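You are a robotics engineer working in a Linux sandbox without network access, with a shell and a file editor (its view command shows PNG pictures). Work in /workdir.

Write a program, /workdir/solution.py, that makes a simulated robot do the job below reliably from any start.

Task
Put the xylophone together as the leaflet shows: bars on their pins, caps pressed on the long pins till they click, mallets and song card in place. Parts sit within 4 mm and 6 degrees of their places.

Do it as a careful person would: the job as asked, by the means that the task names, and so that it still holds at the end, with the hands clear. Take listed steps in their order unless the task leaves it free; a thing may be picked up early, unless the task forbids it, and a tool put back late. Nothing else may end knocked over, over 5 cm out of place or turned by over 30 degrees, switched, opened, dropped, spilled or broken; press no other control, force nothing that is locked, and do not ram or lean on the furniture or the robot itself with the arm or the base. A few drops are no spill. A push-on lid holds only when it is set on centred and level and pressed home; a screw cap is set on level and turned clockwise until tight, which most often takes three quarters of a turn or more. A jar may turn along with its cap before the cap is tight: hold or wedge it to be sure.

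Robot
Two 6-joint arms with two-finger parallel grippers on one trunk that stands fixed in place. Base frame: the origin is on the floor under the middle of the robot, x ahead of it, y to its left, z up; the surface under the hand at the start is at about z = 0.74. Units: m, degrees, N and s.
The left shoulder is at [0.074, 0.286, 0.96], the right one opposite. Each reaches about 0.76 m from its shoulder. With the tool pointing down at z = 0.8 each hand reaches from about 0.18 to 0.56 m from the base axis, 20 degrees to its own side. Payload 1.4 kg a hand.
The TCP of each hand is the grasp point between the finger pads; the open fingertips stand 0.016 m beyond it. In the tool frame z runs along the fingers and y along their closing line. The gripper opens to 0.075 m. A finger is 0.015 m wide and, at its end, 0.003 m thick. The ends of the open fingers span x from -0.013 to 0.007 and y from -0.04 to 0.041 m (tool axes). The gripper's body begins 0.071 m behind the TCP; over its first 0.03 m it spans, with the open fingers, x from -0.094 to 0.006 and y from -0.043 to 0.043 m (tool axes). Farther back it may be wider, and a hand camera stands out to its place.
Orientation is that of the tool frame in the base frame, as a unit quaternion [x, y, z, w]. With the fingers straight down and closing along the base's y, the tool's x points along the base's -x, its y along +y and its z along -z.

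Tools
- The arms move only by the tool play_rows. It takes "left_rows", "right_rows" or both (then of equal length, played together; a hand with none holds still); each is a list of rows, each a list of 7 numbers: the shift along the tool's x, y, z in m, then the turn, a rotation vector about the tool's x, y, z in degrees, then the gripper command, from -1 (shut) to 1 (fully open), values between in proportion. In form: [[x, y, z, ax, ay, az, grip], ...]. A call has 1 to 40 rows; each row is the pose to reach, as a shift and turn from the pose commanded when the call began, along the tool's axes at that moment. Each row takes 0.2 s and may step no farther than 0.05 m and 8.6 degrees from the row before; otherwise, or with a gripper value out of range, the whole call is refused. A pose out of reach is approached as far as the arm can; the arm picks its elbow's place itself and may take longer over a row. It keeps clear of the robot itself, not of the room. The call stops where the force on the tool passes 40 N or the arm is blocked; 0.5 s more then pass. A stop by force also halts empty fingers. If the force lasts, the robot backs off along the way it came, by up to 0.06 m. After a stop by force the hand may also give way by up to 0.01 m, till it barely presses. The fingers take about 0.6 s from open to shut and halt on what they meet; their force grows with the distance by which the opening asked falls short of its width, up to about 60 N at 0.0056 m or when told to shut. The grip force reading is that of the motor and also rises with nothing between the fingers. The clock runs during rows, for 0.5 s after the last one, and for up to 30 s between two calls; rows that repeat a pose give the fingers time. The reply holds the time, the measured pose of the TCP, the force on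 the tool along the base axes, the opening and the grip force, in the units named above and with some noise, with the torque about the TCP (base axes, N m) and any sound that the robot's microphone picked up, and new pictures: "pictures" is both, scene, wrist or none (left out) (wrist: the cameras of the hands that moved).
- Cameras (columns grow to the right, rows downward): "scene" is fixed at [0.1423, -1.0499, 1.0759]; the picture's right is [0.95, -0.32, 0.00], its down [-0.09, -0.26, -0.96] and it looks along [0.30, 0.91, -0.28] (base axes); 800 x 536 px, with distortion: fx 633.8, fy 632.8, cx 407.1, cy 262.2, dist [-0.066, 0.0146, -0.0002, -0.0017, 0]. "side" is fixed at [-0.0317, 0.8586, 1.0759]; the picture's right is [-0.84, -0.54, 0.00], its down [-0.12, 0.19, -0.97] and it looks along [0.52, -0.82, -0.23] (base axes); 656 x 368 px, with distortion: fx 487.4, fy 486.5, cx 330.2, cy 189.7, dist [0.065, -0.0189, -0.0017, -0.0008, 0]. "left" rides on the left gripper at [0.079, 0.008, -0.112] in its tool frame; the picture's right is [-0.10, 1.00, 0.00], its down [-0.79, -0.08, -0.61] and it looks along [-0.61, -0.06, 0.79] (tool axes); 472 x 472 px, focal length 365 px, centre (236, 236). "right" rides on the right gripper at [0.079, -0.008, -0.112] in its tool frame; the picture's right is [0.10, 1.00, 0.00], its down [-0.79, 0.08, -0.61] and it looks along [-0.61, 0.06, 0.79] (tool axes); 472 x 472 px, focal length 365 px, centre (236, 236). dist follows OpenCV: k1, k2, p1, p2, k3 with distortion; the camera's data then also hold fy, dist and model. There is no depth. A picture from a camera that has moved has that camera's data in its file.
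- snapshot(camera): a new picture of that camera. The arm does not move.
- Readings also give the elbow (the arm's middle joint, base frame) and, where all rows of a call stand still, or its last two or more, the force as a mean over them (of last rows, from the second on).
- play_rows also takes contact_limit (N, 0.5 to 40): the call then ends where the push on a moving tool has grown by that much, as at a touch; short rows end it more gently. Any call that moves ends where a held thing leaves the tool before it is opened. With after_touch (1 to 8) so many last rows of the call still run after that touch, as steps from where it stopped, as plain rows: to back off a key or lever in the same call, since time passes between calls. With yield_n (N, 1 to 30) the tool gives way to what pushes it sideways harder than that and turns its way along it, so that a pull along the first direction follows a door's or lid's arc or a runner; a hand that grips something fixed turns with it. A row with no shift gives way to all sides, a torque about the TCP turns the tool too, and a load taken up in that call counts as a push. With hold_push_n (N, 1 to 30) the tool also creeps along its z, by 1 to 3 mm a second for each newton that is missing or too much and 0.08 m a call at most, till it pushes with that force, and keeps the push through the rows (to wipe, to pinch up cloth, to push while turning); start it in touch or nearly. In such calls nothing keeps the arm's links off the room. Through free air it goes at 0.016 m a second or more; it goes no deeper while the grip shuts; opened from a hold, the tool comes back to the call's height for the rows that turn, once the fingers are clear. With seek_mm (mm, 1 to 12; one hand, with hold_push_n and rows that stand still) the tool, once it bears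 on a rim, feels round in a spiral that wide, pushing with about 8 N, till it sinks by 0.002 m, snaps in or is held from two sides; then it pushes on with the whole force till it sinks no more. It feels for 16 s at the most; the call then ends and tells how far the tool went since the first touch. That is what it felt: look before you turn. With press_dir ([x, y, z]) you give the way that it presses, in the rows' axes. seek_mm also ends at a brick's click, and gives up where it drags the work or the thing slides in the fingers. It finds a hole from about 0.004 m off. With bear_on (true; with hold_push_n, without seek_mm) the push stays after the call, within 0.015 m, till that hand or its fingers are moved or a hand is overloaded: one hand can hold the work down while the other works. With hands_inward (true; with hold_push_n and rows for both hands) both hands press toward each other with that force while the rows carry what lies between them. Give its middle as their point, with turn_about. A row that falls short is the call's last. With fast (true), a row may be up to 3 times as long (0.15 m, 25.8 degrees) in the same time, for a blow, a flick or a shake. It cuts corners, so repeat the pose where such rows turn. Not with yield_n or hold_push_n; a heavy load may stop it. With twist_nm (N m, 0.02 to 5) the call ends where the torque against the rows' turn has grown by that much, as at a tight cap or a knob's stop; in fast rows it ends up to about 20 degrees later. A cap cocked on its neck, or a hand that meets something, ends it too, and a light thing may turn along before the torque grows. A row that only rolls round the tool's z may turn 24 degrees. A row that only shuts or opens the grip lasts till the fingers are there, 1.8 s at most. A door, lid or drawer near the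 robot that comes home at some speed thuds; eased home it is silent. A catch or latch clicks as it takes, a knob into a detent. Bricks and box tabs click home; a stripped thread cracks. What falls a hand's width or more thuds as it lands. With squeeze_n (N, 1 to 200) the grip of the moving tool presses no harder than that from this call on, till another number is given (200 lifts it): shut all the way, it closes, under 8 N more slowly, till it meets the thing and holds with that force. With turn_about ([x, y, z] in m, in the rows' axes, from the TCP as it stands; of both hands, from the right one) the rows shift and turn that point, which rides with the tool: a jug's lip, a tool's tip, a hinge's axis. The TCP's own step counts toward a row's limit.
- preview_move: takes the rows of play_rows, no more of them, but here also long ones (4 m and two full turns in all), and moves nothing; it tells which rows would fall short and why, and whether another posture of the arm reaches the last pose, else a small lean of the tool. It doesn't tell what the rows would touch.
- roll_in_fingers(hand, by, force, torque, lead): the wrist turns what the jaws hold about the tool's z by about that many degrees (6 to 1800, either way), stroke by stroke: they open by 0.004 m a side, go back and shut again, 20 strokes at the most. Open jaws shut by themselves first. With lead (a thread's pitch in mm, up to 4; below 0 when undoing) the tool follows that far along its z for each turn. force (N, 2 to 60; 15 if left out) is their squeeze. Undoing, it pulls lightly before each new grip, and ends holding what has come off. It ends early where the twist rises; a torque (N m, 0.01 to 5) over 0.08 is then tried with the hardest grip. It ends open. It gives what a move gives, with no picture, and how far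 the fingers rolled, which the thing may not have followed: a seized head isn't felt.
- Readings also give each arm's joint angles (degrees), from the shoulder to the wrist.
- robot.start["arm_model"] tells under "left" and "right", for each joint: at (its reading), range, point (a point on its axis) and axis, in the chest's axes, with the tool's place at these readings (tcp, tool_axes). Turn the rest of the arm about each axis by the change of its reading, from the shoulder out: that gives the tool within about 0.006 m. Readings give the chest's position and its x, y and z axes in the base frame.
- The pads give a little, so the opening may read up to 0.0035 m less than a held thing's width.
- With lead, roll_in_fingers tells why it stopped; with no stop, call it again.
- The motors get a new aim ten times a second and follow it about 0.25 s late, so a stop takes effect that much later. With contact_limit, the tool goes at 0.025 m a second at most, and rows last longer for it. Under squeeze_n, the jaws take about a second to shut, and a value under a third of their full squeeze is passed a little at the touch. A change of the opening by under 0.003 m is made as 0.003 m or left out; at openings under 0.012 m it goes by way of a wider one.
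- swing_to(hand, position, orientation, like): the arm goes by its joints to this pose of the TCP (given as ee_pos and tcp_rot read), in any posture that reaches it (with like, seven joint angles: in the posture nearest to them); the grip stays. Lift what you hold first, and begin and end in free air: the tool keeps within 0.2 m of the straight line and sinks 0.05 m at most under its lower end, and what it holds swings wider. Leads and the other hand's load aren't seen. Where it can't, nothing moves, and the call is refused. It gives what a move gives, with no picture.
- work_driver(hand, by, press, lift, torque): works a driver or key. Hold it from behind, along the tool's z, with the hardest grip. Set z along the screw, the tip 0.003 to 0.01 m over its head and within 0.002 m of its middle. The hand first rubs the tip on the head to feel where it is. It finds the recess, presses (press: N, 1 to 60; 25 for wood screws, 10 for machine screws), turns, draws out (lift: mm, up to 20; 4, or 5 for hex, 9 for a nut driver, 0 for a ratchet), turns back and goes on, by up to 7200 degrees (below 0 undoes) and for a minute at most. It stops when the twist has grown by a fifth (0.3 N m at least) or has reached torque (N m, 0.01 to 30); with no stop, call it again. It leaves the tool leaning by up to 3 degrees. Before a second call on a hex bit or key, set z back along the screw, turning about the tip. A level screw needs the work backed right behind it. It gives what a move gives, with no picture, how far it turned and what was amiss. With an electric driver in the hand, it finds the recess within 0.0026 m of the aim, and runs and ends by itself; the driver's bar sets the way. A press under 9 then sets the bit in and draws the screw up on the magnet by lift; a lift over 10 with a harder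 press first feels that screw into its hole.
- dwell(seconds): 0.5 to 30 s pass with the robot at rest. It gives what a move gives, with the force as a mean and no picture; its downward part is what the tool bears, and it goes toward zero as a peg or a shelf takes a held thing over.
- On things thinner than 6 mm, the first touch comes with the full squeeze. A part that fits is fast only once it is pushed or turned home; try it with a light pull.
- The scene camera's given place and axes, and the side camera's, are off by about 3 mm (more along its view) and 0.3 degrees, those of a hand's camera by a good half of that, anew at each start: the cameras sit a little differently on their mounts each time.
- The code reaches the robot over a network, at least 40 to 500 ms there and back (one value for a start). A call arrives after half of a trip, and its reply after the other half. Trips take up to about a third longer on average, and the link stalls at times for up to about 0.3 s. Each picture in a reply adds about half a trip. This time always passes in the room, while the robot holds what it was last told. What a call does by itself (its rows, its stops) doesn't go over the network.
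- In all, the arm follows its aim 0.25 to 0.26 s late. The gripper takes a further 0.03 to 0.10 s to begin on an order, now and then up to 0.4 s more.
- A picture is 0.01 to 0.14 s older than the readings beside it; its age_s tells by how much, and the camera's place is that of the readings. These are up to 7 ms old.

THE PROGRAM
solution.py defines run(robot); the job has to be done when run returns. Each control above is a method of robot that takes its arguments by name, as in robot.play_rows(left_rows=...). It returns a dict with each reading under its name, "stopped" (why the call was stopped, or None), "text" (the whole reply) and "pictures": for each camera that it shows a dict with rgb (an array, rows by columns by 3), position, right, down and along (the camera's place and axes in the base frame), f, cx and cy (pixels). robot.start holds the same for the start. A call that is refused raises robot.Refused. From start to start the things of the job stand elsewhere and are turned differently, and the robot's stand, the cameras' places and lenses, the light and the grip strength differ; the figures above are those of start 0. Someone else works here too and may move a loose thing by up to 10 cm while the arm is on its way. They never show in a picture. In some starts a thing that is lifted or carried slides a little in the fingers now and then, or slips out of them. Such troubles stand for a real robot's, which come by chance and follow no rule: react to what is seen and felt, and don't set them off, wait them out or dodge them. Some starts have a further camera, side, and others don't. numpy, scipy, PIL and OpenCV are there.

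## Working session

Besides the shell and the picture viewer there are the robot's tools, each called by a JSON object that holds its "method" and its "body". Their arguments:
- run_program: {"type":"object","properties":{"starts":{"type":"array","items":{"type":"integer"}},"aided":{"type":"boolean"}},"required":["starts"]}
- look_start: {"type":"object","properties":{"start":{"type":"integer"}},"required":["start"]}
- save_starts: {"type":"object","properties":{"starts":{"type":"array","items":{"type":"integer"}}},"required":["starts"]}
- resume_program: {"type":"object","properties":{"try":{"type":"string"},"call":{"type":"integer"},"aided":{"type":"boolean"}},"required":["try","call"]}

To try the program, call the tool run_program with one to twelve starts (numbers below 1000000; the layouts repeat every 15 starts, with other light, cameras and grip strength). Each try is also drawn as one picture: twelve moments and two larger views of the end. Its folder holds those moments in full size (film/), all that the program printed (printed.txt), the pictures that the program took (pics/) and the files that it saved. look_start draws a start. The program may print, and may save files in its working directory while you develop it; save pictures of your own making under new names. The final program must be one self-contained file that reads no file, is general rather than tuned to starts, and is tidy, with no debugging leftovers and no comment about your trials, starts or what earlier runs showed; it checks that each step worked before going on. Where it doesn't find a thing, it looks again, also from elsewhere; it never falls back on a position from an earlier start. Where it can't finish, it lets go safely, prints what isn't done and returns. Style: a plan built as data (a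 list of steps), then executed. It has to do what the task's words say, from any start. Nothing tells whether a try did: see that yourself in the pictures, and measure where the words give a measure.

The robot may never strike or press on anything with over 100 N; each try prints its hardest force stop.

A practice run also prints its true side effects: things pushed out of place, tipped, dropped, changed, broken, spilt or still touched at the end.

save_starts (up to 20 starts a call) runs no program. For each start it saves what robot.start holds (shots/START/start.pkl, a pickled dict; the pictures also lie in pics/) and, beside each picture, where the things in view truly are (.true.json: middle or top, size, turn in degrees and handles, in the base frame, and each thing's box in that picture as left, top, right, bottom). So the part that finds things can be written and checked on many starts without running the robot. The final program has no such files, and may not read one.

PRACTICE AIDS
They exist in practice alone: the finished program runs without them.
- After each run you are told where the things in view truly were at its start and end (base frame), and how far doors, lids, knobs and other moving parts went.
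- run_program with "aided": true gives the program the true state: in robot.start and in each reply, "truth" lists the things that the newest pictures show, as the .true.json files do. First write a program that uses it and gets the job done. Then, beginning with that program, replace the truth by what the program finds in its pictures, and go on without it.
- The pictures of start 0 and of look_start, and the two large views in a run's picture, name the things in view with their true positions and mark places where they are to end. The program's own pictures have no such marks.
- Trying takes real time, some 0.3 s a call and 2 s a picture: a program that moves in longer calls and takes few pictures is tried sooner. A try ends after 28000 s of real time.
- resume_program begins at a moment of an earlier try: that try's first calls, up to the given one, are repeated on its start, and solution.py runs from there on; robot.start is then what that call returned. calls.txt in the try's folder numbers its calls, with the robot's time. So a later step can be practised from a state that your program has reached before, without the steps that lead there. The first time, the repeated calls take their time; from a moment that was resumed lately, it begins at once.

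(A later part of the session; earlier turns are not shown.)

```bash
cd /workdir/dev; cat a_base.py b_things.py
```

```text
"""Puts the toy xylophone together: bars, caps, mallets and song card, in the leaflet's order."""
import re
from contextlib import suppress
from functools import lru_cache

import cv2
import numpy as np
from scipy.spatial.transform import Rotation as Rot

# ----------------------------------------------------------------------------- geometry

UP = np.array([0.0, 0.0, 1.0])
TABLE = 0.74


def rx(deg):
    c, s = np.cos(np.radians(deg)), np.sin(np.radians(deg))
    return np.array([[1, 0, 0], [0, c, -s], [0, s, c]])


def ry(deg):
    c, s = np.cos(np.radians(deg)), np.sin(np.radians(deg))
    return np.array([[c, 0, s], [0, 1, 0], [-s, 0, c]])


def rz(deg):
    c, s = np.cos(np.radians(deg)), np.sin(np.radians(deg))
    return np.array([[c, -s, 0], [s, c, 0], [0, 0, 1]])


def pose(R=np.eye(3), p=(0, 0, 0)):
    T = np.eye(4)
    T[:3, :3], T[:3, 3] = R, p
    return T


def flat(x, y, yaw=0.0, z=TABLE):
    return pose(rz(yaw), (x, y, z))


def inv(T):
    return pose(T[:3, :3].T, -T[:3, :3].T @ T[:3, 3])


def apply(T, P):
    return np.asarray(P, float) @ T[:3, :3].T + T[:3, 3]


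def shifted(T, d):
    return pose(T[:3, :3], T[:3, 3] + d)


def step6(x):
    """The pose for a shift (m) and a rotation vector (rad)."""
    return pose(cv2.Rodrigues(np.array(x[3:], float))[0], x[:3])


def rotvec(R):
    return Rot.from_matrix(R).as_rotvec()


def vector6(T):
    return np.r_[T[:3, 3], rotvec(T[:3, :3])]


def skew(v):
    return np.array([[0, -v[2], v[1]], [v[2], 0, -v[0]], [-v[1], v[0], 0]])


def adjoint(T):
    A = np.zeros((6, 6))
    A[:3, :3] = A[3:, 3:] = T[:3, :3]
    A[:3, 3:] = skew(T[:3, 3]) @ T[:3, :3]
    return A


def yaw_of(T):
    return np.degrees(np.arctan2(T[1, 0], T[0, 0]))


def levelled(T):
    return flat(*T[:2, 3], yaw_of(T))


def wrap(deg, period=360.0):
    return (deg + period / 2) % period - period / 2


def norm(v):
    return np.linalg.norm(v, axis=-1)


def unit(v):
    return v / (np.linalg.norm(v, axis=-1, keepdims=True) + 1e-12)


def tool_rot(heading, tilt, lean=0.0):
    """Fingers down, the camera behind them; tilt leans the fingers toward the heading."""
    return rz(heading) @ ry(-tilt) @ rx(lean) @ np.diag([-1.0, 1.0, -1.0])


# ----------------------------------------------------------------------------- the arms' kinematics

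SIDE = {"left": 1.0, "right": -1.0}
PAN_AXIS = {hand: np.array([0.06, 0.3 * s, 0.96]) for hand, s in SIDE.items()}
L_SHOULDER, L_UPPER, L_FORE, L_RISE, L_WRIST, L_HAND, L_OFF = 0.02, 0.264, 0.245, 0.06, 0.074, 0.1664, 0.044
LIMITS = np.array([[-148, 173], [-88, 118], [2, 175], [-88, 88], [2, 178], [-118, 118]], float)
STIFFNESS = np.array([80.0, 80.0, 80.0, 10.0, 10.0, 10.0])
TOOL_AXES = np.array([[0, 0, 1.0], [0, 1, 0], [-1, 0, 0]])
MOUNT = {"left": pose(Rot.from_quat([-0.2173, -0.2395, 0.701, 0.6357]).as_matrix(), (0.079, 0.0076, -0.1124)),
         "right": pose(Rot.from_quat([-0.2395, -0.2173, 0.6357, 0.701]).as_matrix(), (0.079, -0.0076, -0.1124))}


def chain(hand, q):
    """The tool's pose, and a point on each joint's axis with that axis."""
    s, p = SIDE[hand], PAN_AXIS[hand]
    R = rz(-s * q[0])
    points, axes = [p], [-s * UP]
    for link, angle in (((L_SHOULDER, 0, 0), q[1]), ((0, 0, L_UPPER), q[2] - 90), ((L_FORE, 0, L_RISE), q[3])):
        p = p + R @ link
        points.append(p)
        axes.append(R[:, 1])
        R = R @ ry(angle)
    p = p + L_WRIST * R[:, 0]
    axes.append(s * R[:, 2])
    R = R @ rz(s * (q[4] - 90))
    axes.append(-s * R[:, 0])
    R = R @ rx(-s * q[5])
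    return pose(R @ TOOL_AXES, p + R @ (L_HAND, 0, -L_OFF)), np.array(points + [p, p]), np.array(axes)


def forward(hand, q):
    return chain(hand, q)[0]


def inverse(hand, T):
    """Joint angles for a tool pose or a stack of them; NaN where it is out of reach."""
    s, R = SIDE[hand], T[..., :3, :3]
    w = T[..., :3, 3] - L_OFF * R[..., 0] - L_HAND * R[..., 2] - PAN_AXIS[hand]
    pan = np.arctan2(w[..., 1], w[..., 0])
    out = np.cos(pan)[..., None] * R[..., 0, :] + np.sin(pan)[..., None] * R[..., 1, :]
    across = np.cos(pan)[..., None] * R[..., 1, :] - np.sin(pan)[..., None] * R[..., 0, :]
    pitch = np.arctan2(-R[..., 2, 2], out[..., 2])
    yaw = np.arcsin(np.clip(across[..., 2], -1, 1))
    normal = np.sin(pitch)[..., None] * out + np.cos(pitch)[..., None] * R[..., 2, :]
    roll = np.arctan2(normal[..., 1], -normal[..., 0])
    r = np.hypot(w[..., 0], w[..., 1]) - L_SHOULDER - L_WRIST * np.cos(pitch)
    h = w[..., 2] + L_WRIST * np.sin(pitch)
    fore = np.hypot(L_FORE, L_RISE)
    c = (r * r + h * h - L_UPPER ** 2 - fore ** 2) / (2 * L_UPPER * fore)
    bend = np.arccos(np.where(np.abs(c) <= 1, c, np.nan))
    shoulder = np.arctan2(r, h) - np.arctan2(fore * np.sin(bend), L_UPPER + fore * np.cos(bend))
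    elbow = bend + np.arctan2(L_RISE, L_FORE)
    return np.degrees(np.stack([-s * pan, shoulder, elbow, pitch - shoulder - elbow + np.pi / 2,
                                s * yaw + np.pi / 2, -s * roll], -1))


def margin(q):
    """Degrees to the nearest joint limit."""
    return np.nan_to_num(np.minimum(q - LIMITS[:, 0], LIMITS[:, 1] - q).min(-1), nan=-999.0)


def jacobian(hand, q):
    T, points, axes = chain(hand, q)
    return np.r_[np.cross(axes, T[:3, 3] - points).T, axes.T]


def gravity_torque(hand, q):
    T, p, axes = chain(hand, q)
    masses = np.array([0, 1.5, 1.0, 0.45, 0.4, 0.7])
    centres = np.array([p[0], (p[1] + p[2]) / 2, (p[2] + p[3]) / 2, (p[3] + p[4]) / 2, p[4],
                        apply(T, (-0.035, 0, -0.1))])
    moments = np.cumsum((masses[:, None] * centres)[::-1], 0)[::-1] - np.cumsum(masses[::-1])[::-1, None] * p
    return -9.81 * (moments[:, 1] * axes[:, 0] - moments[:, 0] * axes[:, 1])


# ----------------------------------------------------------------------------- the things and their shapes

COLOURS = ["red", "orange", "yellow", "green", "teal", "blue", "purple", "pink"]
BAR_WIDTH, BAR_HEIGHT, HOLE_RADIUS = 0.024, 0.011, 0.0034
CAP_RADIUS, CAP_CROWN, CAP_SHOULDER, CAP_HEIGHT = 0.0075, 0.0052, 0.0108, 0.014
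BALL_RADIUS, HANDLE_RADIUS, HANDLE_END, MALLET_BALANCE = 0.0107, 0.006, -0.1433, -0.055
CARD_HALF = np.array([0.05, 0.002, 0.035])
BOARD_TOP, FELT_TOP, SHORT_PIN_TOP, LONG_PIN_TOP, CAP_SEAT = 0.0138, 0.0357, 0.049, 0.058, 0.049
BARS_V, CRADLES_U, CRADLES_V, CRADLE_FLOOR = 0.015, (-0.126, -0.03, 0.03, 0.126), -0.0937, 0.0238
SLOT, BALL_U = np.array([0.08, 0.1053, BOARD_TOP]), 0.1525
# A cap that lies on its side, and one that leans on its rim so little that it falls upright, over their spots.
ON_ITS_SIDE = pose(ry(90), (-CAP_HEIGHT / 2, 0, CAP_RADIUS))
ON_ITS_RIM = pose(ry(22), (0, 0, CAP_RADIUS * np.sin(np.radians(22))))


def bar_length(i):
    return 0.150 - 0.007 * i


def pin_place(i, long):
    """Where pin i stands on the frame. The frame's x runs from the red bar to the pink one."""
    return np.array([-0.14 + 0.04 * i, BARS_V + (0.28 if long else -0.28) * bar_length(i),
                     LONG_PIN_TOP if long else SHORT_PIN_TOP])


class Box:
    def __init__(self, centre, half, yaw=0.0):
        self.T, self.half = pose(rz(yaw), centre), np.array(half, float)
        self.corners = apply(self.T, self.half * [(x, y, z) for x in (-1, 1) for y in (-1, 1) for z in (-1, 1)])

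    def distance(self, points):
        """Signed distance of points, which are given in the axes of the box's thing."""
        d = np.abs((points - self.T[:3, 3]) @ self.T[:3, :3]) - self.half
        return norm(np.maximum(d, 0)) + np.minimum(d.max(-1), 0)


def box_edges(box, spacing=0.003):
    """Points on a box's edges, each with the edge's run and the normals of the two faces that meet there."""
    rows, R = [], box.T[:3, :3].T
    for a in range(3):
        n = int(2 * box.half[a] / spacing + 0.5)
        for t in (np.arange(n) * 2 + 1) / max(n, 1) - 1:
            rows += [(box.T[:3, 3] + t * box.half[a] * R[a] + b * box.half[a - 1] + c * box.half[a - 2], R[a], b, c)
                     for b in (-R[a - 1], R[a - 1]) for c in (-R[a - 2], R[a - 2])]
    return rows


def round_edges(profile, centre=(0, 0, 0), count=24, sides=()):
    """The same for an upright turned shape. The profile runs over its faces, as radius and height.

    sides are further points of the profile, on upright faces, that show where these turn away from the eye.
    """
    profile, rows = np.array([(r, 0, z) for r, z in profile]), []
    normals = np.cross((0, 1, 0), unit(np.diff(profile, axis=0)))
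    for angle in np.arange(count) * 360 / count:
        R, before, after = rz(angle), rz(angle - 180 / count), rz(angle + 180 / count)
        rows += [(centre + R @ p, R[:, 1], R @ b, R @ c) for p, b, c in zip(profile[1:], normals, normals[1:])]
        rows += [(centre + R @ (r, 0, z), UP, before[:, 0], after[:, 0]) for r, z in sides]
    return rows


class Outline:
    """Called with an eye, it gives the points that show as edges, their run and their outward way.

    With creases these include the edges between two faces that the eye sees.
    """

    def __init__(self, material, rows, creases=False):
        self.material, self.rows, self.creases = material, np.array(rows).transpose(1, 0, 2), creases

    def __call__(self, eye):
        point, run, b, c = self.rows
        low, high = np.sort([(unit(eye - point) * normal).sum(1) for normal in (b, c)], 0)
        on = (low < 0) & (high > 0) | self.creases & (low > 0.12)
        return point[on], run[on], (b + c)[on]


class BallOutline:
    def __init__(self, material, radius):
        self.material, self.radius = material, radius

    def __call__(self, eye):
        a = unit(np.cross(eye, (0.6, 0.8, 0.01)))
        b = np.cross(unit(eye), a)
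        turn = np.linspace(0, 2 * np.pi, 24, endpoint=False)[:, None]
        out = np.cos(turn) * a + np.sin(turn) * b
        return self.radius * out, np.cross(unit(eye), out), out


class RodOutline:
    """Both sides and the far end of a rod along x."""

    def __init__(self, material, radius, start, end):
        self.material, self.radius, self.end = material, radius, end
        self.axis = np.outer(np.linspace(start, end + 0.004, 28), (1, 0, 0))

    def __call__(self, eye):
        x = np.array([1.0, 0, 0])
        side = unit(np.cross(eye, x))
        rim = np.cross(x, side) * np.sign(eye[0] - self.end) * self.radius + self.end * x
        n = len(self.axis)
        return (np.r_[self.axis + self.radius * side, self.axis - self.radius * side,
                      rim + np.outer((-0.001, 0, 0.001), side)],
                np.array([x] * 2 * n + [side] * 3), np.array([side] * n + [-side] * n + [-x] * 3))


def ring(radius, z, n=24):
    turn = np.linspace(0, 2 * np.pi, n, endpoint=False)
    return np.c_[radius * np.cos(turn), radius * np.sin(turn), np.full(n, z)]


class Thing:
    """Something on the table, at the pose T, which boxes bound. seat is its pose on the frame once it is there.

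    A camera finds it by its outlines, which go by colour, and from near by its details, which go by contrast.
    Where colour fails, its edges go by contrast alone. While it is lost, T is where it last was.
    strayed is how far along the frame it has ended from where it was aimed.
    """

    def __init__(self, name, kind, boxes, outlines=(), details=(), edges=(), index=0):
        self.name, self.kind, self.index, self.boxes = name, kind, index, boxes
        self.outlines, self.details, self.edges = list(outlines), list(details), list(edges)
        self.T, self.seat, self.lost, self.strayed = None, None, True, 0.0

    @property
    def loose(self):
        return self.kind in ("bar", "cap", "mallet") and self.seat is None

    @property
    def toppled(self):
        return self.kind == "cap" and self.T[2, 2] < 0.5

    def lose(self):
        self.lost, self.seat = True, None


def make_bar(i):
    box = Box((0, 0, BAR_HEIGHT / 2), (bar_length(i) / 2, BAR_WIDTH / 2, BAR_HEIGHT / 2))
    holes = [row for x in (-0.28, 0.28) for row in round_edges(
        [(0.01, BAR_HEIGHT), (HOLE_RADIUS, BAR_HEIGHT), (HOLE_RADIUS, 0)], (x * bar_length(i), 0, 0), 20)]
    return Thing(COLOURS[i] + " bar", "bar", [box], [Outline(COLOURS[i], box_edges(box))],
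                 [Outline(None, holes, True)], [Outline(None, box_edges(box))], i)


def make_cap(i):
    box = Box((0, 0, CAP_HEIGHT / 2), (CAP_RADIUS, CAP_RADIUS, CAP_HEIGHT / 2))
    profile = [(0, 0), (CAP_RADIUS, 0), (CAP_RADIUS, CAP_SHOULDER), (CAP_CROWN, CAP_HEIGHT), (0, CAP_HEIGHT)]
    sides = [(CAP_RADIUS, z) for z in np.linspace(0.002, CAP_SHOULDER - 0.001, 4)]
    bright = round_edges([(0, CAP_SHOULDER - 0.001), (CAP_RADIUS, CAP_SHOULDER), (0, CAP_SHOULDER + 0.001)])
    edges = [Outline(None, round_edges(profile, count=36, sides=sides)), Outline(None, round_edges(profile[1:]), True)]
    return Thing(f"cap {i + 1}", "cap", [box], [Outline("white", bright)], (), edges, i)


def make_mallet(i):
    boxes = [Box((0, 0, 0), [BALL_RADIUS] * 3),
             Box((HANDLE_END / 2, 0, 0), (-HANDLE_END / 2, HANDLE_RADIUS, HANDLE_RADIUS))]
    outlines, edges = ([BallOutline("red", BALL_RADIUS), RodOutline(handle, HANDLE_RADIUS, -0.022, HANDLE_END)]
                       for handle in ("wood", None))
    return Thing(f"mallet {i + 1}", "mallet", boxes, outlines, (), edges, i)


def make_card():
    box = Box((0, 0, CARD_HALF[2]), CARD_HALF)
    ends = [row for row in box_edges(box, 0.0008) if abs(row[1][1]) > 0.5]
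    return Thing("song card", "card", [box], [Outline("white", box_edges(box))], [Outline(None, ends, True)],
                 [Outline(None, box_edges(box))])


def slot_boxes(x, y, z):
    return [Box((x, y + s * 0.0057, z + 0.0068), (0.035, 0.0032, 0.0068)) for s in (-1, 1)] + \
           [Box((x + s * 0.0554, y, z + 0.0046), (0.0028, 0.0087, 0.0046)) for s in (-1, 1)]


def make_frame():
    board = Box((0, 0, 0.0082), (0.175, 0.12, 0.0056))
    rails = [Box((0, BARS_V + s * 0.0353, 0.0247), (0.165, 0.007, 0.011), -s * 2.81) for s in (-1, 1)]
    felts = [Box(rail.T[:3, 3] + 0.0103 * UP, (0.165, 0.007, 0.0007), yaw_of(rail.T)) for rail in rails]
    blocks = slot_boxes(*SLOT) + [Box((u, CRADLES_V + s * 0.0105, 0.0234), (0.005, 0.0035, 0.0096))
                                  for u in CRADLES_U for s in (-1, 1)]
    floors = [Box((u, CRADLES_V, 0.0185), (0.005, 0.007, 0.0048)) for u in CRADLES_U]
    tips = [pin_place(i, long) for i in range(8) for long in (False, True)]
    pins = [Box(tip * (1, 1, 0.5), (0.002, 0.002, tip[2] / 2)) for tip in tips]
    pin_edges = [row for tip in tips for row in round_edges([(0.0024, -0.0024), (0.0012, 0), (0, 0)], tip, 12,
                                                            [(0.0024, z) for z in np.linspace(-0.0025, -0.01, 6)])]
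    felt_edges, block_edges = ([row for box in boxes for row in box_edges(box, 0.004)] for boxes in (felts, blocks))
    outlines = [Outline("warm", box_edges(board, 0.006)), Outline("felt", felt_edges)]
    details = [Outline(None, pin_edges), Outline(None, block_edges, True)]
    return Thing("frame", "frame", [board, *rails, *blocks, *floors, *pins], outlines, details)


def make_stand():
    base = Box((0, 0, 0.003), (0.0675, 0.025, 0.003))
    return Thing("card stand", "fixture", [base] + slot_boxes(0, 0, 0.006), [Outline("warm", box_edges(base))])


def make_rack():
    base = Box((0, 0, 0.003), (0.0575, 0.0425, 0.003))
    posts = [Box((x, 0, 0.013), (0.01, 0.04, 0.013)) for x in (-0.046, 0.046)]
    return Thing("mallet rack", "fixture", [base] + posts, [Outline("warm", box_edges(base))])


def make_leaflet():
    """It leans back from its foot, along its x."""
    layers = [Box((0.09 + 0.025 * k, 0, 0.045 * k + 0.0225), (0.1, 0.23, 0.0225)) for k in range(6)]
    return Thing("leaflet", "fixture", layers)


def seat_of(thing, place=None):
    """Where a thing belongs, in the frame's axes. place is the number of a cap's pin or a mallet's cradles."""
    place = thing.index if place is None else place
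    if thing.kind == "bar":
        return flat(pin_place(place, True)[0], BARS_V, 90, FELT_TOP)
    if thing.kind == "cap":
        return flat(*pin_place(place, True)[:2], 0, CAP_SEAT)
    if thing.kind == "mallet":
        return flat(0, CRADLES_V, 180 * place, CRADLE_FLOOR + HANDLE_RADIUS) @ pose(p=(BALL_U, 0, 0))
    return pose(p=SLOT)
```

```bash
cd /workdir/dev; cat g_skills.py | sed -n 1,300p
```

```text
# ----------------------------------------------------------------------------- the work

# Places of the left hand, as x, y, z, heading and tilt, from which its camera covers its half of the table.
SURVEY = [(0.21, 0.53, 0.97, -5, -5), (0.26, 0.42, 0.95, -5, 20), (0.32, 0.48, 0.96, -70, -5),
          (0.38, 0.6, 0.98, -70, -20), (0.49, 0.52, 0.93, -10, 20), (0.52, 0.47, 0.95, 30, 20),
          (0.54, 0.41, 0.94, 5, 20), (0.54, 0.29, 0.94, -20, 20), (0.52, 0.18, 0.92, -20, 20),
          (0.46, 0.16, 0.95, -90, 15), (0.26, 0.25, 0.98, -45, 5), (0.37, 0.1, 1.01, 85, -20),
          (0.21, 0.03, 0.93, 20, 20)]
# How far over its seat a part first meets the frame, and how hard the fingers hold it.
ENTRY = {"bar": LONG_PIN_TOP - FELT_TOP, "cap": LONG_PIN_TOP - CAP_SEAT, "mallet": 0.0097, "card": 0.0137}
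SQUEEZE = {"bar": 200, "cap": 45, "mallet": 200, "card": 50, "frame": 200}
PRESSES = (8, 13, 18, 23, 28, 32)
# Offsets in mm, along and across the hand's heading, for one try after another at seating a part.
NUDGES = [(0, 0), (0, 0), (1.5, 0), (-1.5, 0), (0, 1.2), (0, -1.2), (3, 0), (-3, 0)]
# How far a pose may be off, along and about the thing's axes in m and rad, in each kind of looking.
NEARBY = np.array([0.003, 0.003, 0.0012, 0.004, 0.004, 0.02])
SAGGED = np.array([0.004, 0.004, 0.004, 0.004, 0.004, 0.02])
AROUND = np.array([0.012, 0.012, 0.0012, 0.004, 0.004, 0.05])
ROLLED = np.array([0.003, 0.003, 0.0012, 0.004, 0.004, 0.15])
FRAME_NEARBY = np.array([0.002, 0.002, 0.001, 0.003, 0.003, 0.008])
SEATED = {"bar": np.array([0.002, 0.002, 0.003, 0.02, 0.04, 0.02]),
          "mallet": np.array([0.004, 0.001, 0.002, 0.001, 0.02, 0.01]),
          "card": np.array([0.002, 0.0005, 0.003, 0.05, 0.03, 0.008])}
IN_HAND = np.array([0.002, 0.0015, 0.0015, 0.015, 0.03, 0.02])
SLID = np.array([0.005, 0.0015, 0.005, 0.03, 0.2, 0.03])
# Where the pads bear on a thing, in the tool frame.
PAD = np.array([0, 0, 0.012])
mm = lambda T: (vector6(T) * [1e3, 1e3, 1e3, 57.3, 57.3, 57.3]).round(1)  # dev
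fs = lambda f: f and f'{f.seen}/{f.share:.2f}'  # dev


class Worker:
    def __init__(self, robot):
        self.arms = [Arm(robot, hand) for hand in SIDE]
        self.scene = Scene()
        self.planner = Planner(self.scene, self.arms)
        self.busy, self.move, self.replans = None, None, 0

    # Getting about and looking

    def use(self, arm):
        """Gets the other arm out of the way. A stop changes the aims of both arms, so this one's is set anew."""
        other = self.busy
        if other not in (None, arm):
            self.travel(other, PARK[other.hand])
        self.busy = arm
        if arm and not (arm is other and arm.in_step):
            arm.swing(arm.q)

    def travel(self, arm, T):
        self.use(arm)
        arm.follow(self.planner.route(arm, arm.angles(T)))

    def sweep(self):
        """Pictures of the whole table."""
        looks = []
        self.use(None)
        for arm in self.arms:
            self.use(arm)
            s, arm.grip = SIDE[arm.hand], arm.grip if arm.held else -0.8
            for x, y, z, heading, tilt in SURVEY:
                arm.follow([inverse(arm.hand, pose(tool_rot(s * heading, tilt), (x, s * y, z)))])
                looks.append(arm.look())
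            self.use(None)
        return looks

    def look_at(self, arm, point, distances, count):
        """Pictures of a point, from places as unlike as can be."""
        sight = apply(MOUNT[arm.hand], np.outer(distances, unit(np.array([0, -0.3, 1]))))
        poses = np.array([pose(R, point - R @ s) for s in sight for heading in range(-130, 131, 26)
                          for R in (tool_rot(heading, tilt, lean) for tilt in (-15, 5, 25) for lean in (-20, 0, 20))])
        poses = poses[(self.planner.strain(arm, poses) < 1.6) & (poses[:, 2, 3] > 0.86) & (poses[:, 0, 3] < 0.6)]
        if len(poses):
            poses = poses[gaps(hand_spheres(0.075), poses, self.planner.obstacles(arm.held), 0.04).min(1) > 0.035]
        q, looks = inverse(arm.hand, poses) * (2, 2, 2, 2, 2, 1), []
        chosen = [np.argmin(norm(q - arm.q * (2, 2, 2, 2, 2, 1)))] if len(poses) else []
        while len(chosen) < min(count, len(q)):
            chosen.append(np.argmax(norm(q[:, None] - q[chosen]).min(1)))
        for k in sorted(chosen, key=lambda k: q[k, 5] * np.sign(-arm.q[5])):
            arm.grip = arm.grip if arm.held else -0.8
            self.travel(arm, poses[k])
            looks.append(arm.look())
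        return looks

    def find(self, thing, fallen=False):
        """Looks for a lost thing round where it last was, and then everywhere. Tells whether it was found."""
        looks, scene = [], self.scene
        if thing.T is not None:
            near = np.r_[thing.T[:2, 3], TABLE]
            for arm in sorted(self.arms, key=lambda arm: norm(PAN_AXIS[arm.hand] - near)):
                looks += self.look_at(arm, near, (0.28, 0.36, 0.44), 5 if fallen else 3)
                if looks and (scene.locate_fallen if fallen else scene.locate)(thing, looks):
                    note('found', thing.name, mm(thing.T), thing.score)
                    return True
        looks += self.sweep()
        if not (scene.locate(thing, looks) or scene.locate_fallen(thing, looks)) and thing.loose:
            thing.T = None
        note('found by sweep' if not thing.lost else 'NOT FOUND', thing.name, thing.T is not None and mm(thing.T), thing.score)
        return not thing.lost

    def spot(self, thing, look):
        """A fit of a thing within 2 cm of where it is thought to be, or None."""
        others = self.scene.in_front(thing)
        if thing.toppled:
            return recognise(look, thing, thing.T, level_spread(ROLLED, thing.T), others)
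        rough = fit_thing(look, thing, thing.T, AROUND, (60, 30, 12), others)
        fit = recognise(look, thing, thing.T, NEARBY, others)
        for spread, better_by in ((NEARBY, 0.05), (SAGGED, 0.12)) if rough else ():
            rival = recognise(look, thing, rough.T, spread, others)
            if rival and (not fit or rival.share > fit.share + better_by):
                fit = rival
        note('sight', thing.name, fs(fit), fit and mm(inv(thing.T) @ fit.T))
        return fit if fit and norm((fit.T - thing.T)[:3, 3]) < 0.02 else None

    def see_if_toppled(self, cap, look):
        """Where a cap may lie on its side instead of standing, it looks from several sides how it does."""
        def fits(T, looks):
            return list(filter(None, (recognise(look, cap, T, level_spread(ROLLED, T)) for look in looks)))

        middle = (cap.T @ cap.boxes[0].T)[:3, 3]
        poses = [flat(*middle[:2], yaw) @ ON_ITS_SIDE for yaw in range(0, 360, 15)]
        if any(fit.share > 0.65 for T in poses[::2] for fit in fits(T, [look])):
            looks = [look] + self.look_at(look.arm, middle, (0.21, 0.24), 4)
            note('toppled?', [round(sum(fit.seen * fit.share for fit in fits(T, looks))) for T in poses + [flat(*middle[:2])]])
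            best = max((fits(T, looks) for T in poses + [flat(*middle[:2])]),
                       key=lambda found: sum(fit.seen * fit.share for fit in found))
            cap.T = best[0].T if best else cap.T
            note('toppled', cap.toppled, mm(cap.T), [fs(f) for f in best])
            if best and cap.toppled:
                raise Setback(f"the {cap.name} lies on its side")

    def sight(self, thing, look):
        """Corrects the pose of a thing that the hand is about to touch.

        A shift along the line of sight is the arm's sag.
        One across it calls for a new look at the neighbours and a new plan.
        """
        def unsagged(fit):
            ray = (fit.T - look.camera)[:3, 3]
            return shifted(fit.T, ray * (fit.thing.T - fit.T)[2, 3] / ray[2])

        fit = self.spot(thing, look)
        if not fit:
            if thing.kind == "cap":
                self.see_if_toppled(thing, look)
            thing.lose()
            raise Setback(f"the {thing.name} is not where it was")
        shift, turn = norm((unsagged(fit) - thing.T)[:2, 3]), norm(vector6(inv(thing.T) @ fit.T)[3:])
        if shift > 0.007 + 0.004 * self.replans or turn > 0.09:
            around = footprint(thing, 0.03)
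            neighbours = [t for t in self.scene.known(thing) if t.loose and (footprint(t) & around).any()]
            for fit in filter(None, [fit] + [self.spot(t, look) for t in neighbours]):
                self.scene.place(fit.thing, unsagged(fit))
            self.move, self.replans = None, self.replans + 1
            raise Setback(f"the {thing.name} lies a little aside")
        self.replans = 0
        self.scene.place(thing, fit.T)

    def sight_held(self, arm, look, goal):
        """Corrects the pose of the thing in the hand. Tells whether it has swung round in the fingers."""
        thing, tool, A = arm.held, look.camera @ inv(arm.mount()), adjoint(inv(arm.first_hold) @ pose(p=PAD))
        if not arm.grips(thing):
            raise Setback(f"the {thing.name} has slipped out")
        firm, slid = (recognise(look, thing, tool @ arm.first_hold, A @ np.diag(s ** 2) @ A.T) for s in (IN_HAND, SLID))
        note('held', thing.name, *[x for f in (firm, slid) for x in (fs(f), f and mm(pose(p=-PAD) @ inv(tool) @ f.T @ inv(arm.first_hold) @ pose(p=PAD)))])
        share = firm.share if firm else 0.5
        fit = slid if slid and share < 0.62 and slid.share > share + 0.14 else firm
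        arm.hold = inv(tool) @ fit.T if fit else arm.hold
        thing.T = tool @ arm.hold
        swung = thing.kind != "cap" and norm(vector6(inv(arm.first_hold) @ arm.hold)[3:]) > 0.1
        if swung:
            note('SLID', thing.name)
            arm.first_hold = arm.hold
            if self.planner.leeway(arm, goal[None])[0] < 0.001:
                raise Setback(f"the {thing.name} has slid too far in the fingers")
        return swung

    def fit_base(self, base, look, T):
        held = [arm.held for arm in self.arms if arm.held]
        fit = fit_thing(look, base, T, FRAME_NEARBY, (10, 5, 3, 2), self.scene.in_front(base) + held)
        note('base', fs(fit), fit and mm(inv(T) @ fit.T))
        return fit if fit and fit.share > 0.45 else None

    def sight_base(self, base, look, T):
        """The pose, near T, of the frame or the stand as this picture shows it."""
        fit = self.fit_base(base, look, T)
        if not fit:
            base.lose()
            raise Setback(f"the {base.name} is not where it was")
        return fit.T

    def offset(self, thing, looks):
        """How a seated part lies against its place, measured by the frame in the same pictures; None if unseen."""
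        frame, spread, fits = self.scene.frame, SEATED[thing.kind], []
        for look in looks:
            base = self.fit_base(frame, look, frame.T)
            if base:
                look.camera = frame.T @ inv(base.in_camera)
                fits.append(recognise(look, thing, thing.T, spread, self.scene.in_front(thing)))
                note('SEATED', thing.name, fs(fits[-1]), fits[-1] and mm(inv(thing.T) @ fits[-1].T))
        fits = list(filter(None, fits))
        if fits: note('OFFSET', thing.name, mm(inv(thing.T) @ fuse(thing.T, spread, fits, thing.T)))  # dev
        return vector6(inv(thing.T) @ fuse(thing.T, spread, fits, thing.T)) if fits else None

    def inspect(self, thing):
        """Looks whether a part lies in its seat. One that does not is loose again."""
        def in_place(offset):
            limit = 0.0022 if thing.kind == "mallet" else 0.003
            return offset is not None and norm(offset[:3]) < limit and norm(offset[4:]) < 0.05

        arm, middle = self.busy or self.arms[0], (thing.T @ thing.boxes[-1].T)[:3, 3]
        if thing.kind == "bar" and in_place(self.offset(thing, [arm.look()])):
            return
        looks = []
        for arm in sorted(self.arms, key=lambda other: other is not arm):
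            looks += self.look_at(arm, middle, (0.21, 0.25), 3)
            offset = self.offset(thing, looks)
            if offset is not None:
                break
        else:
            if self.scene.locate(thing, self.sweep()):
                thing.seat = None
            thing.lost = False
            raise Setback(f"the {thing.name} is not seen in its seat")
        if not in_place(offset):
            if thing.kind != "bar":
                strayed = thing.strayed + np.clip(thing.seat[0, 0] * offset[0], -0.0012, 0.0012)
                thing.strayed = np.clip(strayed, -0.0024, 0.0024)
            thing.T, thing.seat = thing.T @ step6(offset), None
            raise Setback(f"the {thing.name} does not lie right in its seat")

    # Handling things

    def grasp(self, move):
        arm, thing, self.move = move.arm, move.thing, move
        note('GRASP', thing.name, arm.hand, thing.T[:3, 3], 'tilt', round(np.degrees(np.arccos(-move.poses[0][2, 2]))), 'cost', round(move.cost, 1), 'to', move.goal[:3, 3])
        self.use(arm)
        arm.grip = move.opening / 0.0375 - 1
        self.travel(arm, arm.raised(move.poses[0], 0.05))
        self.sight(thing, arm.look())
        thing.T = thing.T @ move.turn
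        goal = thing.T @ move.grasp
        arm.glide(shifted(goal, UP * 0.025), rest=0)
        arm.glide(shifted(goal, UP * 0.006), step=0.005)
        arm.poise(goal, PAD, 0.0015)
        arm.lower(arm.landing(goal, PAD)[0][1])
        # The fingers may hold the thing even if a jolt stops the call.
        with suppress(Setback):
            arm.set_grip(0, squeeze_n=SQUEEZE[thing.kind])
        note('shut', arm.opening, mm(inv(goal) @ arm.T))
        if not arm.grips(thing):
            arm.set_grip(move.opening)
            thing.lose()
            raise Setback(f"the fingers missed the {thing.name}")
        centred = step6(vector6(inv(arm.T) @ goal) * (1, 0, 1, 0, 1, 0))
        arm.held, arm.hold = thing, centred @ inv(move.grasp)
        arm.first_hold = arm.hold

    def take(self, move):
        self.grasp(move)
        self.sight_held(move.arm, move.arm.look(), move.goal)
        move.arm.rise(0.05)

    def release(self, arm):
        """Eases off, opens the fingers as far as there is room, and lifts the hand."""
        opening = self.planner.room(arm.held, arm.T[None], self.planner.obstacles(arm.held))[0][0]
        arm.set_grip(0)
        arm.set_grip(opening)
        arm.held = None
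        arm.rise(0.05)

    def put(self, arm, goal):
        """Lays the thing in the hand on the table."""
        thing = arm.held
        self.travel(arm, arm.raised(goal @ inv(arm.hold), 0.03))
        self.sight_held(arm, arm.look(), goal)
        arm.glide(shifted(goal, UP * 0.005) @ inv(arm.hold), step=0.006, rest=0)
        arm.glide(goal @ inv(arm.hold), (0, 0, -2.5), step=0.003)
        note('PUT', thing.name, mm(inv(goal) @ arm.T @ arm.hold))
        off = (arm.T @ arm.hold - goal)[:3, 3]
        if off[2] > 0.007:
            self.planner.blocked |= footprint(thing, 0.02, goal)
            raise Setback(f"something lies where the {thing.name} was to be put")
        thing.T = shifted(goal, off * (1, 1, 0))
        self.release(arm)

    def lead(self, arm, T):
        """The shift along its seat T that a mallet or a card needs at first, as the shoulder lowers it on an arc."""
        out, along = T[:3, 3] - PAN_AXIS[arm.hand], T[:3, 0] * (arm.held.kind in ("mallet", "card"))
        return 0.004 * -out[2] * (out @ along) / norm(out[:2]) ** 2 * along

    def line_up(self, arm, base, F, seat, above):
        """Looks and trims in turn till the thing in the hand will land so far above its seat, and lowers it there.

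        Gives the base's pose as seen, and whether the hand was free to be trimmed.
        """
        turn_tolerance = 3.0 if arm.held.kind == "cap" else 0.5
        arm.glide(shifted(F @ seat, above + 0.007 * UP) @ inv(arm.hold), step=0.005)
        for _ in range(4):
```

```bash
cd /workdir/dev; cat g_skills.py | sed -n 300,600p; cat h_run.py y_note.py z_log.py
```

```text
        for _ in range(4):
            look = arm.look()
            swung = self.sight_held(arm, look, F @ seat)
            F = self.sight_base(base, look, F)
            T = shifted(F @ seat, above) @ inv(arm.hold)
            lack, miss, turn, _ = arm.landing(T, arm.hold[:3, 3])
            note('line', round(miss * 1e3, 2), round(turn, 2), round(lack[1], 2))
            if swung:
                arm.glide(shifted(T, 0.007 * UP), step=0.005)
            elif miss < 0.0009 and turn < 1.4 * turn_tolerance and lack[1] > 0.1:
                break
            elif not arm.poise(T, arm.hold[:3, 3], 0.0006, turn_tolerance):
                return F, False
        arm.lower(arm.landing(T, arm.hold[:3, 3])[0][1] + 0.5, 1)
        return F, True

    def sink(self, arm, T, entry):
        """Pushes the thing in the hand down to T, harder only once it has entered. Tells whether it got there."""
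        for height, force in [(entry - 0.007, 1.5), (0, 3)] + [(0, 8)] * (arm.held.kind == "card"):
            arm.glide(shifted(T, UP * height) @ inv(arm.hold), (0, 0, -force), step=0.003, rest=2)
            _, aside, above = (inv(T) @ arm.T @ arm.hold)[:3, 3]
            note('TRY', arm.held.name, force, mm(inv(T) @ arm.T @ arm.hold))
            if above > entry - 0.003 or abs(aside) > 0.007:
                break
            if height == 0 and above < 0.004:
                return True
        return False

    def insert(self, arm, base, seat):
        """Lowers the thing in the hand into its seat on the base. Gives the base's pose as seen.

        A thing that meets the base early hangs askew, so the next try starts that much higher.
        """
        thing, F, entry = arm.held, levelled(base.T), ENTRY[arm.held.kind]
        self.travel(arm, arm.raised(F @ seat @ inv(arm.hold), entry + 0.025))
        look = arm.look()
        self.sight_held(arm, look, F @ seat)
        F = self.sight_base(base, look, F)
        for along, across in NUDGES:
            heading = unit(-arm.T[:3, 0] * (1, 1, 0))
            nudge = 0.001 * (along * heading + across * np.cross(UP, heading))
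            F, free = self.line_up(arm, base, F, seat, UP * entry + nudge + self.lead(arm, F @ seat))
            note('lowered', free, (along, across), mm(inv(F @ seat) @ arm.T @ arm.hold))
            if free and self.sink(arm, shifted(F @ seat, nudge), entry):
                return F
            above = (inv(F @ seat) @ arm.T @ arm.hold)[2, 3]
            if not free or above > entry + 0.004:
                entry = min(max(above, entry + 0.004), ENTRY[thing.kind] + 0.012)
            note('MISS', thing.name, round(entry * 1e3)); arm.look()  # dev
            arm.glide(shifted(arm.T, UP * (entry + 0.007 - above)), step=0.004, rest=0)
        raise Setback(f"the {thing.name} does not go into its seat")

    def press_home(self, arm, T):
        """Presses the cap in the hand down, harder and harder, till it clicks."""
        with suppress(Setback):
            for force in PRESSES:
                if "snap" not in arm.heard:
                    arm.glide(T @ inv(arm.hold), (0, 0, -force), step=0.003, rest=2)
                    note('press', force, arm.heard, mm(inv(T) @ arm.T @ arm.hold))
        if "snap" not in arm.heard:
            raise Setback(f"the {arm.held.name} does not click")

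    def even_out(self, arm, T):
        """Slides the mallet in the hand along its cradles till it lies at T."""
        beyond = 0.0
        for _ in range(6):
            off = (inv(T) @ arm.T @ arm.hold)[0, 3]
            note('even', mm(inv(T) @ arm.T @ arm.hold))
            if abs(off) < 0.0012:
                break
            beyond -= 0.4 * off
            arm.glide(T @ pose(p=(beyond, 0, 0)) @ inv(arm.hold), (0, 0, -1), step=0.003, rest=2)

    def seat(self, arm, goal):
        """Puts the thing in the hand into its place on the frame."""
        thing, frame = arm.held, self.scene.frame
        seat, arm.heard = inv(frame.T) @ goal, ""
        aim = shifted(seat, (-thing.strayed, 0, 0))
        F = self.insert(arm, frame, aim)
        if thing.kind == "cap":
            self.press_home(arm, F @ aim)
        elif thing.kind == "mallet":
            self.even_out(arm, F @ aim)
        thing.seat = seat
        self.scene.place(frame, levelled(F))
        self.release(arm)

    def draw(self, stroke):
        """Draws a thing nearer with the shut fingertips."""
        arm, thing, before, self.move = stroke.arm, stroke.thing, stroke.thing.T, stroke
        note('STROKE', thing.name, arm.hand, 'hook' if stroke.hooked else 'press', thing.T[:3, 3], round(yaw_of(thing.T)), '->', stroke.path[-1][:3, 3], round(yaw_of(stroke.path[-1])))
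        self.use(arm)
        arm.grip = -1.0
        self.travel(arm, arm.raised(stroke.poses[0], 0.045))
        self.sight(thing, arm.look())
        poses, press = thing.T @ inv(before) @ stroke.poses, 2.5 if stroke.hooked else 4.0
        arm.glide(shifted(poses[0], UP * 0.02), rest=0)
        arm.glide(shifted(poses[0], UP * 0.006), step=0.004)
        if not stroke.hooked:
            tip = lowest_tip(poses[0, :3, :3])
            arm.poise(poses[0], tip, 0.001, 8.0, 0.55)
            arm.lower(arm.landing(poses[0], tip)[0][1], press)
        else:
            arm.glide(poses[0], (0, 0, -press), step=0.002)
        note('down', mm(inv(poses[0]) @ arm.T), (apply(arm.T, lowest_tip(poses[0, :3, :3])) - apply(poses[0], lowest_tip(poses[0, :3, :3]))) * 1e3); arm.look()  # dev
        thing.T = stroke.path[-1]
        thing.lose()
        for last, T in zip(poses, poses[1:]):
            arm.glide(T, press * (0.7 * unit((T - last)[:3, 3]) - UP), step=0.005, rest=0)
            note('drag', (apply(arm.T, lowest_tip(T[:3, :3])) - apply(T, lowest_tip(T[:3, :3]))) * 1e3)
            if (arm.T - T)[2, 3] < -0.008:
                break
        arm.rise(0.05)
        if self.find(thing):
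            was, now = (apply(T, thing.boxes[-1].corners).max(0) for T in (before, thing.T))
            if np.abs(now - was).max() < 0.005:
                raise Setback(f"the {thing.name} did not come along")

    def tow(self, move):
        """Slides the frame over the table, and finds it again."""
        arm, frame = move.arm, move.thing
        self.grasp(move)
        goal = move.goal @ inv(arm.hold)
        pull = 6 * unit((goal - arm.T)[:3, 3] * (1, 1, 0))
        for _ in range(3):
            arm.glide(goal, pull, np.cross((move.goal - goal)[:3, 3], pull) * UP)
            lag = (goal - arm.T)[:3, 3] * (1, 1, 0)
            note('towed', pull, mm(inv(move.goal) @ arm.T @ arm.hold))
            if lag @ unit(pull) < 0.008:
                break
            pull += 150 * lag
        self.scene.place(frame, levelled(arm.T @ arm.hold))
        frame.lose()
        self.release(arm)
        if not self.find(frame) or norm((frame.T - move.goal)[:2, 3]) > 0.03:
            raise Setback("the frame did not come along")
        note('frame now', mm(inv(move.goal) @ frame.T))

    def make_way(self, wishes):
        """Makes one move toward one of these wishes. Tells whether there was one."""
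        move = self.planner.next_move(wishes)
        if isinstance(move, Stroke):
            self.draw(move)
        elif move:
            toppled = move.thing.toppled
            self.take(move)
            self.put(move.arm, move.goal)
            if toppled:
                move.thing.lose()
                self.find(move.thing)
        return move is not None

    # After a setback

    def back_off(self):
        """Lets go of what is not to be lifted or has slipped out, and lifts the hand clear."""
        arm, scene = self.busy or self.arms[0], self.scene
        thing = arm.held
        if thing:
            arm.set_grip(0)
        if thing and (thing is scene.frame or thing.seat is not None or not arm.grips(thing)):
            if thing.seat is None:
                scene.place(thing, levelled(arm.T @ arm.hold))
                thing.lose()
                note('LET GO', thing.name, (arm.T @ arm.hold)[:3, 3], arm.opening)
            arm.held = None
            arm.set_grip(arm.opening + 0.016)
        if arm.T[2, 3] < TABLE + 0.11:
            arm.rise(0.05)

    def stand_card(self, arm):
        """Stands the card in the hand in its stand or in the frame's slot, by choice in the one that it is not at."""
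        card, stand = self.scene.card, self.scene.stand
        goals = np.concatenate([T @ TURNS["card"] for T in (shifted(stand.T, UP * 0.006), self.planner.goal_of(card))])
        k = np.argmax(np.minimum(self.planner.leeway(arm, goals), 0.001) + 0.001 * norm((goals - arm.T)[:, :3, 3]))
        if k < 2:
            seat = inv(stand.T) @ goals[k]
            card.T = levelled(self.insert(arm, stand, seat)) @ seat
            self.release(arm)
        else:
            self.seat(arm, goals[k])

    def empty_hands(self):
        for arm in self.arms:
            if arm.held is self.scene.card:
                self.stand_card(arm)
            elif arm.held:
                self.put(arm, self.planner.set_down(arm))

    def lay_down(self):
        """The last resort for a thing in a hand: it is lowered till it rests on what is under it, and let go."""
        for arm in filter(lambda arm: arm.held, self.arms):
            goal = arm.T
            while goal[2, 3] > TABLE and (arm.T - goal)[2, 3] < 0.008:
                goal = shifted(goal, -0.005 * UP)
                arm.glide(goal, step=0.005, rest=0)
            self.release(arm)

    def park(self):
        self.use(None)

    def recover(self, thorough):
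        """Gets the hands free and finds what is lost. To be thorough, it looks over the whole table again."""
        scene, held = self.scene, [arm.held for arm in self.arms]
        self.planner.shunned += [self.move] * (self.move is not None)
        self.move = None
        self.back_off()
        if thorough:
            scene.locate_all(self.sweep(), held)
        for thing in scene.known():
            if thing.lost and not self.find(thing, thing in held) and thing is scene.frame:
                raise Setback("the frame is nowhere to be seen")
        self.empty_hands()

    # The steps of the plan

    def survey(self):
        for arm in self.arms[::-1]:
            arm.swing(arm.angles(PARK[arm.hand]))
        looks, scene = self.sweep(), self.scene
        scene.sketch(self.arms, looks)
        if scene.frame.lost:
            raise Setback("the frame is nowhere to be seen")
        for arm in self.arms:
            looks += self.look_at(arm, scene.frame.T[:3, 3], (0.27, 0.34, 0.42), 6)
        scene.calibrate_finely(self.arms, looks)
        scene.locate_all(looks)
        note('missing', [t.name for t in scene.things if t.lost])

    def settle_frame(self):
        """Clears a way and slides the frame to where the arms reach its free places. Tells whether it had to."""
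        scene, planner, frame = self.scene, self.planner, self.scene.frame
        path = planner.best_home()
        note('HOME', frame.T[:3, 3], round(yaw_of(frame.T)), path[-1][:3, 3])
        if len(path) == 1:
            return False
        way = np.any([footprint(frame, 0.018, T) for T in path], 0)
        planner.home, planner.reserved = path[-1], way
        try:
            for _ in range(20):
                lying = [t for t in scene.known() if t.loose and (footprint(t) & way & ~footprint(frame, 0.018)).any()]
                if not self.make_way([(thing, planner.goal_of(thing)) for thing in lying]):
                    break
        finally:
            planner.home, planner.reserved = None, np.zeros_like(way)
        move = not lying and planner.tow(path[-1])
        if not move:
            raise Setback("there is no way to slide the frame")
        self.tow(move)
        return True

    def install(self, kind, place):
        """Brings a part of this kind to the place with this number, and checks that it sits there."""
        planner = self.planner
        parts = [t for t in self.scene.parts if t.kind == kind and (kind != "bar" or t.index == place)]
        for _ in range(14):
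            for part in parts:
                if part.seat is not None and norm((part.seat - seat_of(part, place))[:3, 3]) < 0.01:
                    return kind == "cap" or self.inspect(part)
            free = [t for t in parts if t.seat is None]
            if all(t.lost for t in free) and not self.find(free[0]):
                raise Setback(f"the {free[0].name} is nowhere to be seen")
            free = [t for t in free if not t.lost]
            fallen = [t for t in free if (footprint(t) & footprint(self.scene.frame)).any()]
            wishes = [(t, planner.goal_of(t, place)) for t in fallen or free]
            moves = [planner.direct(*wish) for wish in wishes]
            if any(moves):
                move = min(filter(None, moves), key=lambda move: move.cost)
                self.take(move)
                self.seat(move.arm, move.goal)
            elif not self.make_way(wishes) and not self.settle_frame():
                break
        raise Setback(f"there is no way to bring a {kind} to its place")


# ----------------------------------------------------------------------------- the plan

# Each step: what it does, the skill that does it, and the skill's arguments.
PLAN = [
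    ("look over the table", Worker.survey, ()),
    ("bring the frame within reach", Worker.settle_frame, ()),
    *((f"put the {colour} bar on its pins", Worker.install, ("bar", i)) for i, colour in enumerate(COLOURS)),
    *((f"press a cap on the {colour} bar's long pin", Worker.install, ("cap", i)) for i, colour in enumerate(COLOURS)),
    ("bring the cradles and the slot within reach", Worker.settle_frame, ()),
    ("lay the first mallet in its cradles", Worker.install, ("mallet", 0)),
    ("lay the second mallet in its cradles", Worker.install, ("mallet", 1)),
    ("stand the song card in its slot", Worker.install, ("card", 0)),
    ("see that the first mallet still lies right", Worker.install, ("mallet", 0)),
    ("see that the second mallet still lies right", Worker.install, ("mallet", 1)),
]
# Each of these is tried at the end, whatever became of the one before.
LEAVING = [Worker.back_off, Worker.empty_hands, Worker.back_off, Worker.lay_down,
           Worker.park, Worker.back_off, Worker.park]
TRIES = 12


def carry_out(worker, robot, words, skill, arguments):
    """Tries a step till it works, and tells whether it did."""
    worker.planner.shunned = []
    for attempt in range(TRIES):
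        try:
            if attempt:
                worker.recover(thorough=attempt % 3 == 0)
            skill(worker, *arguments)
            return True
        except (Setback, robot.Refused) as setback:
            note('SETBACK', words, setback)
            print(f"Setback in '{words}': {setback}.")
    return False


def run(robot):
    worker, steps = Worker(robot), list(PLAN)
    while steps and carry_out(worker, robot, *steps[0]):
        save_state(worker, steps[0][0])  # dev
        steps.pop(0)
    save_state(worker, 'end')  # dev
    for skill in LEAVING:
        with suppress(Setback, robot.Refused):
            skill(worker)
    if steps:
        print("Not done: " + "; ".join(words for words, _, _ in steps) + ".")
    else:
        print("The xylophone is put together.")

LOG, NOTE = [], []
def note(*a):
    a = [str(x) if isinstance(x, Exception) else x for x in a]; NOTE.append((len(LOG) - 1, *a))
    if LOG and a[0] != 'state':
        with open('notes.txt', 'a') as f: f.write(f'{len(LOG) - 1} ' + ' '.join(map(str, a)) + '\n')
np.set_printoptions(precision=4, suppress=True, linewidth=170)
def save_state(w, tag='', *more):
    import pickle, copy
    robot = w.arms[0].robot
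    for a in w.arms: a.robot = None
    note('saved', tag, round(max(a.reply.get('clock', 0) for a in w.arms)))
    d = {'arms': [{k: v for k, v in a.__dict__.items() if k not in ('reply', 'held')} | {'held': a.held and a.held.name} for a in w.arms],
         'things': {t.name: (t.T, t.seat, t.lost) for t in w.scene.things}, 'busy': w.busy and w.busy.hand, 'extra': {k: v for k, v in w.__dict__.items() if k not in ('arms', 'scene', 'planner', 'busy', 'move')}}
    pickle.dump(d, open(f'state_{len(LOG) - 1}.pkl', 'wb'))
    for a in w.arms: a.robot = robot
def load_state(w, d):
    robot = w.arms[0].robot; by = {t.name: t for t in w.scene.things}
    for a, v in zip(w.arms, d['arms']):
        a.__dict__.update(v); a.robot = robot; a.held = by.get(v['held'])
        if d['busy'] == a.hand: w.busy = a
    for n, v in d['things'].items(): by[n].T, by[n].seat, by[n].lost = v[0], v[1], v[2] if isinstance(v[2], bool) else v[0] is None
    w.__dict__.update(d['extra'])
def resume(robot, path):
    import pickle
    w = Worker(robot); load_state(w, pickle.load(open('/workdir/runs/' + path + '.pkl', 'rb'))); return w


# ---- development only
import pickle, time, gzip
class Logged:
    def __init__(s, robot):
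        s.robot, s.start, s.Refused, s.log = robot, robot.start, robot.Refused, LOG
        s.keep('start', {}, robot.start)
    def keep(s, name, kw, r):
        r = dict(r); r['pictures'] = {c: {k: v for k, v in p.items() if k != 'rgb'} for c, p in (r.get('pictures') or {}).items()}
        t = r.get('text', ''); r['text'] = '\n'.join(l for l in t.split('\n') if not l.startswith(('left_', 'right_', 'chest', 'clock')) and 'joints allow' not in l)
        kw = {k: np.float32(v) if k.endswith('_rows') else v for k, v in kw.items()}
        s.log.append((name, kw, r, time.process_time()))
        if r.get('stopped') or (r.get('heard') and r['heard'] != 'snap'): note('EVENT', r.get('stopped'), r.get('heard'))
    def __getattr__(s, name):
        def call(**kw):
            r = getattr(s.robot, name)(**kw); s.keep(name, kw, r); return r
        return call
_run, _print, _fit = run, print, fit_thing
def print(*a):
    if not str(a[0]).startswith('Setback'): _print(str(a[0])[:100])
def fit_thing(look, thing, T, spread, reaches=(10, 5, 3), others=(), by_colour=True):
    if reaches in ((14, 7, 4, 3), (10, 5, 3, 2)) or thing.kind == 'cap' and reaches == (14, 7, 3, 2):
        NOTE.append((len(LOG) - 1, 'fit', thing.name, T, spread, {o.name: o.T for o in others}, look.camera, look.q, look.slack))
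    return _fit(look, thing, T, spread, reaches, others, by_colour)
def run(robot):
    R = Logged(robot)
    try: _run(R)
    except Exception:
        import traceback; note('CRASH', traceback.format_exc()); _print('CRASH', traceback.format_exc()[-300:])
    finally:
        with gzip.open('log.pkl.gz', 'wb') as f: pickle.dump((R.log, NOTE), f)
```

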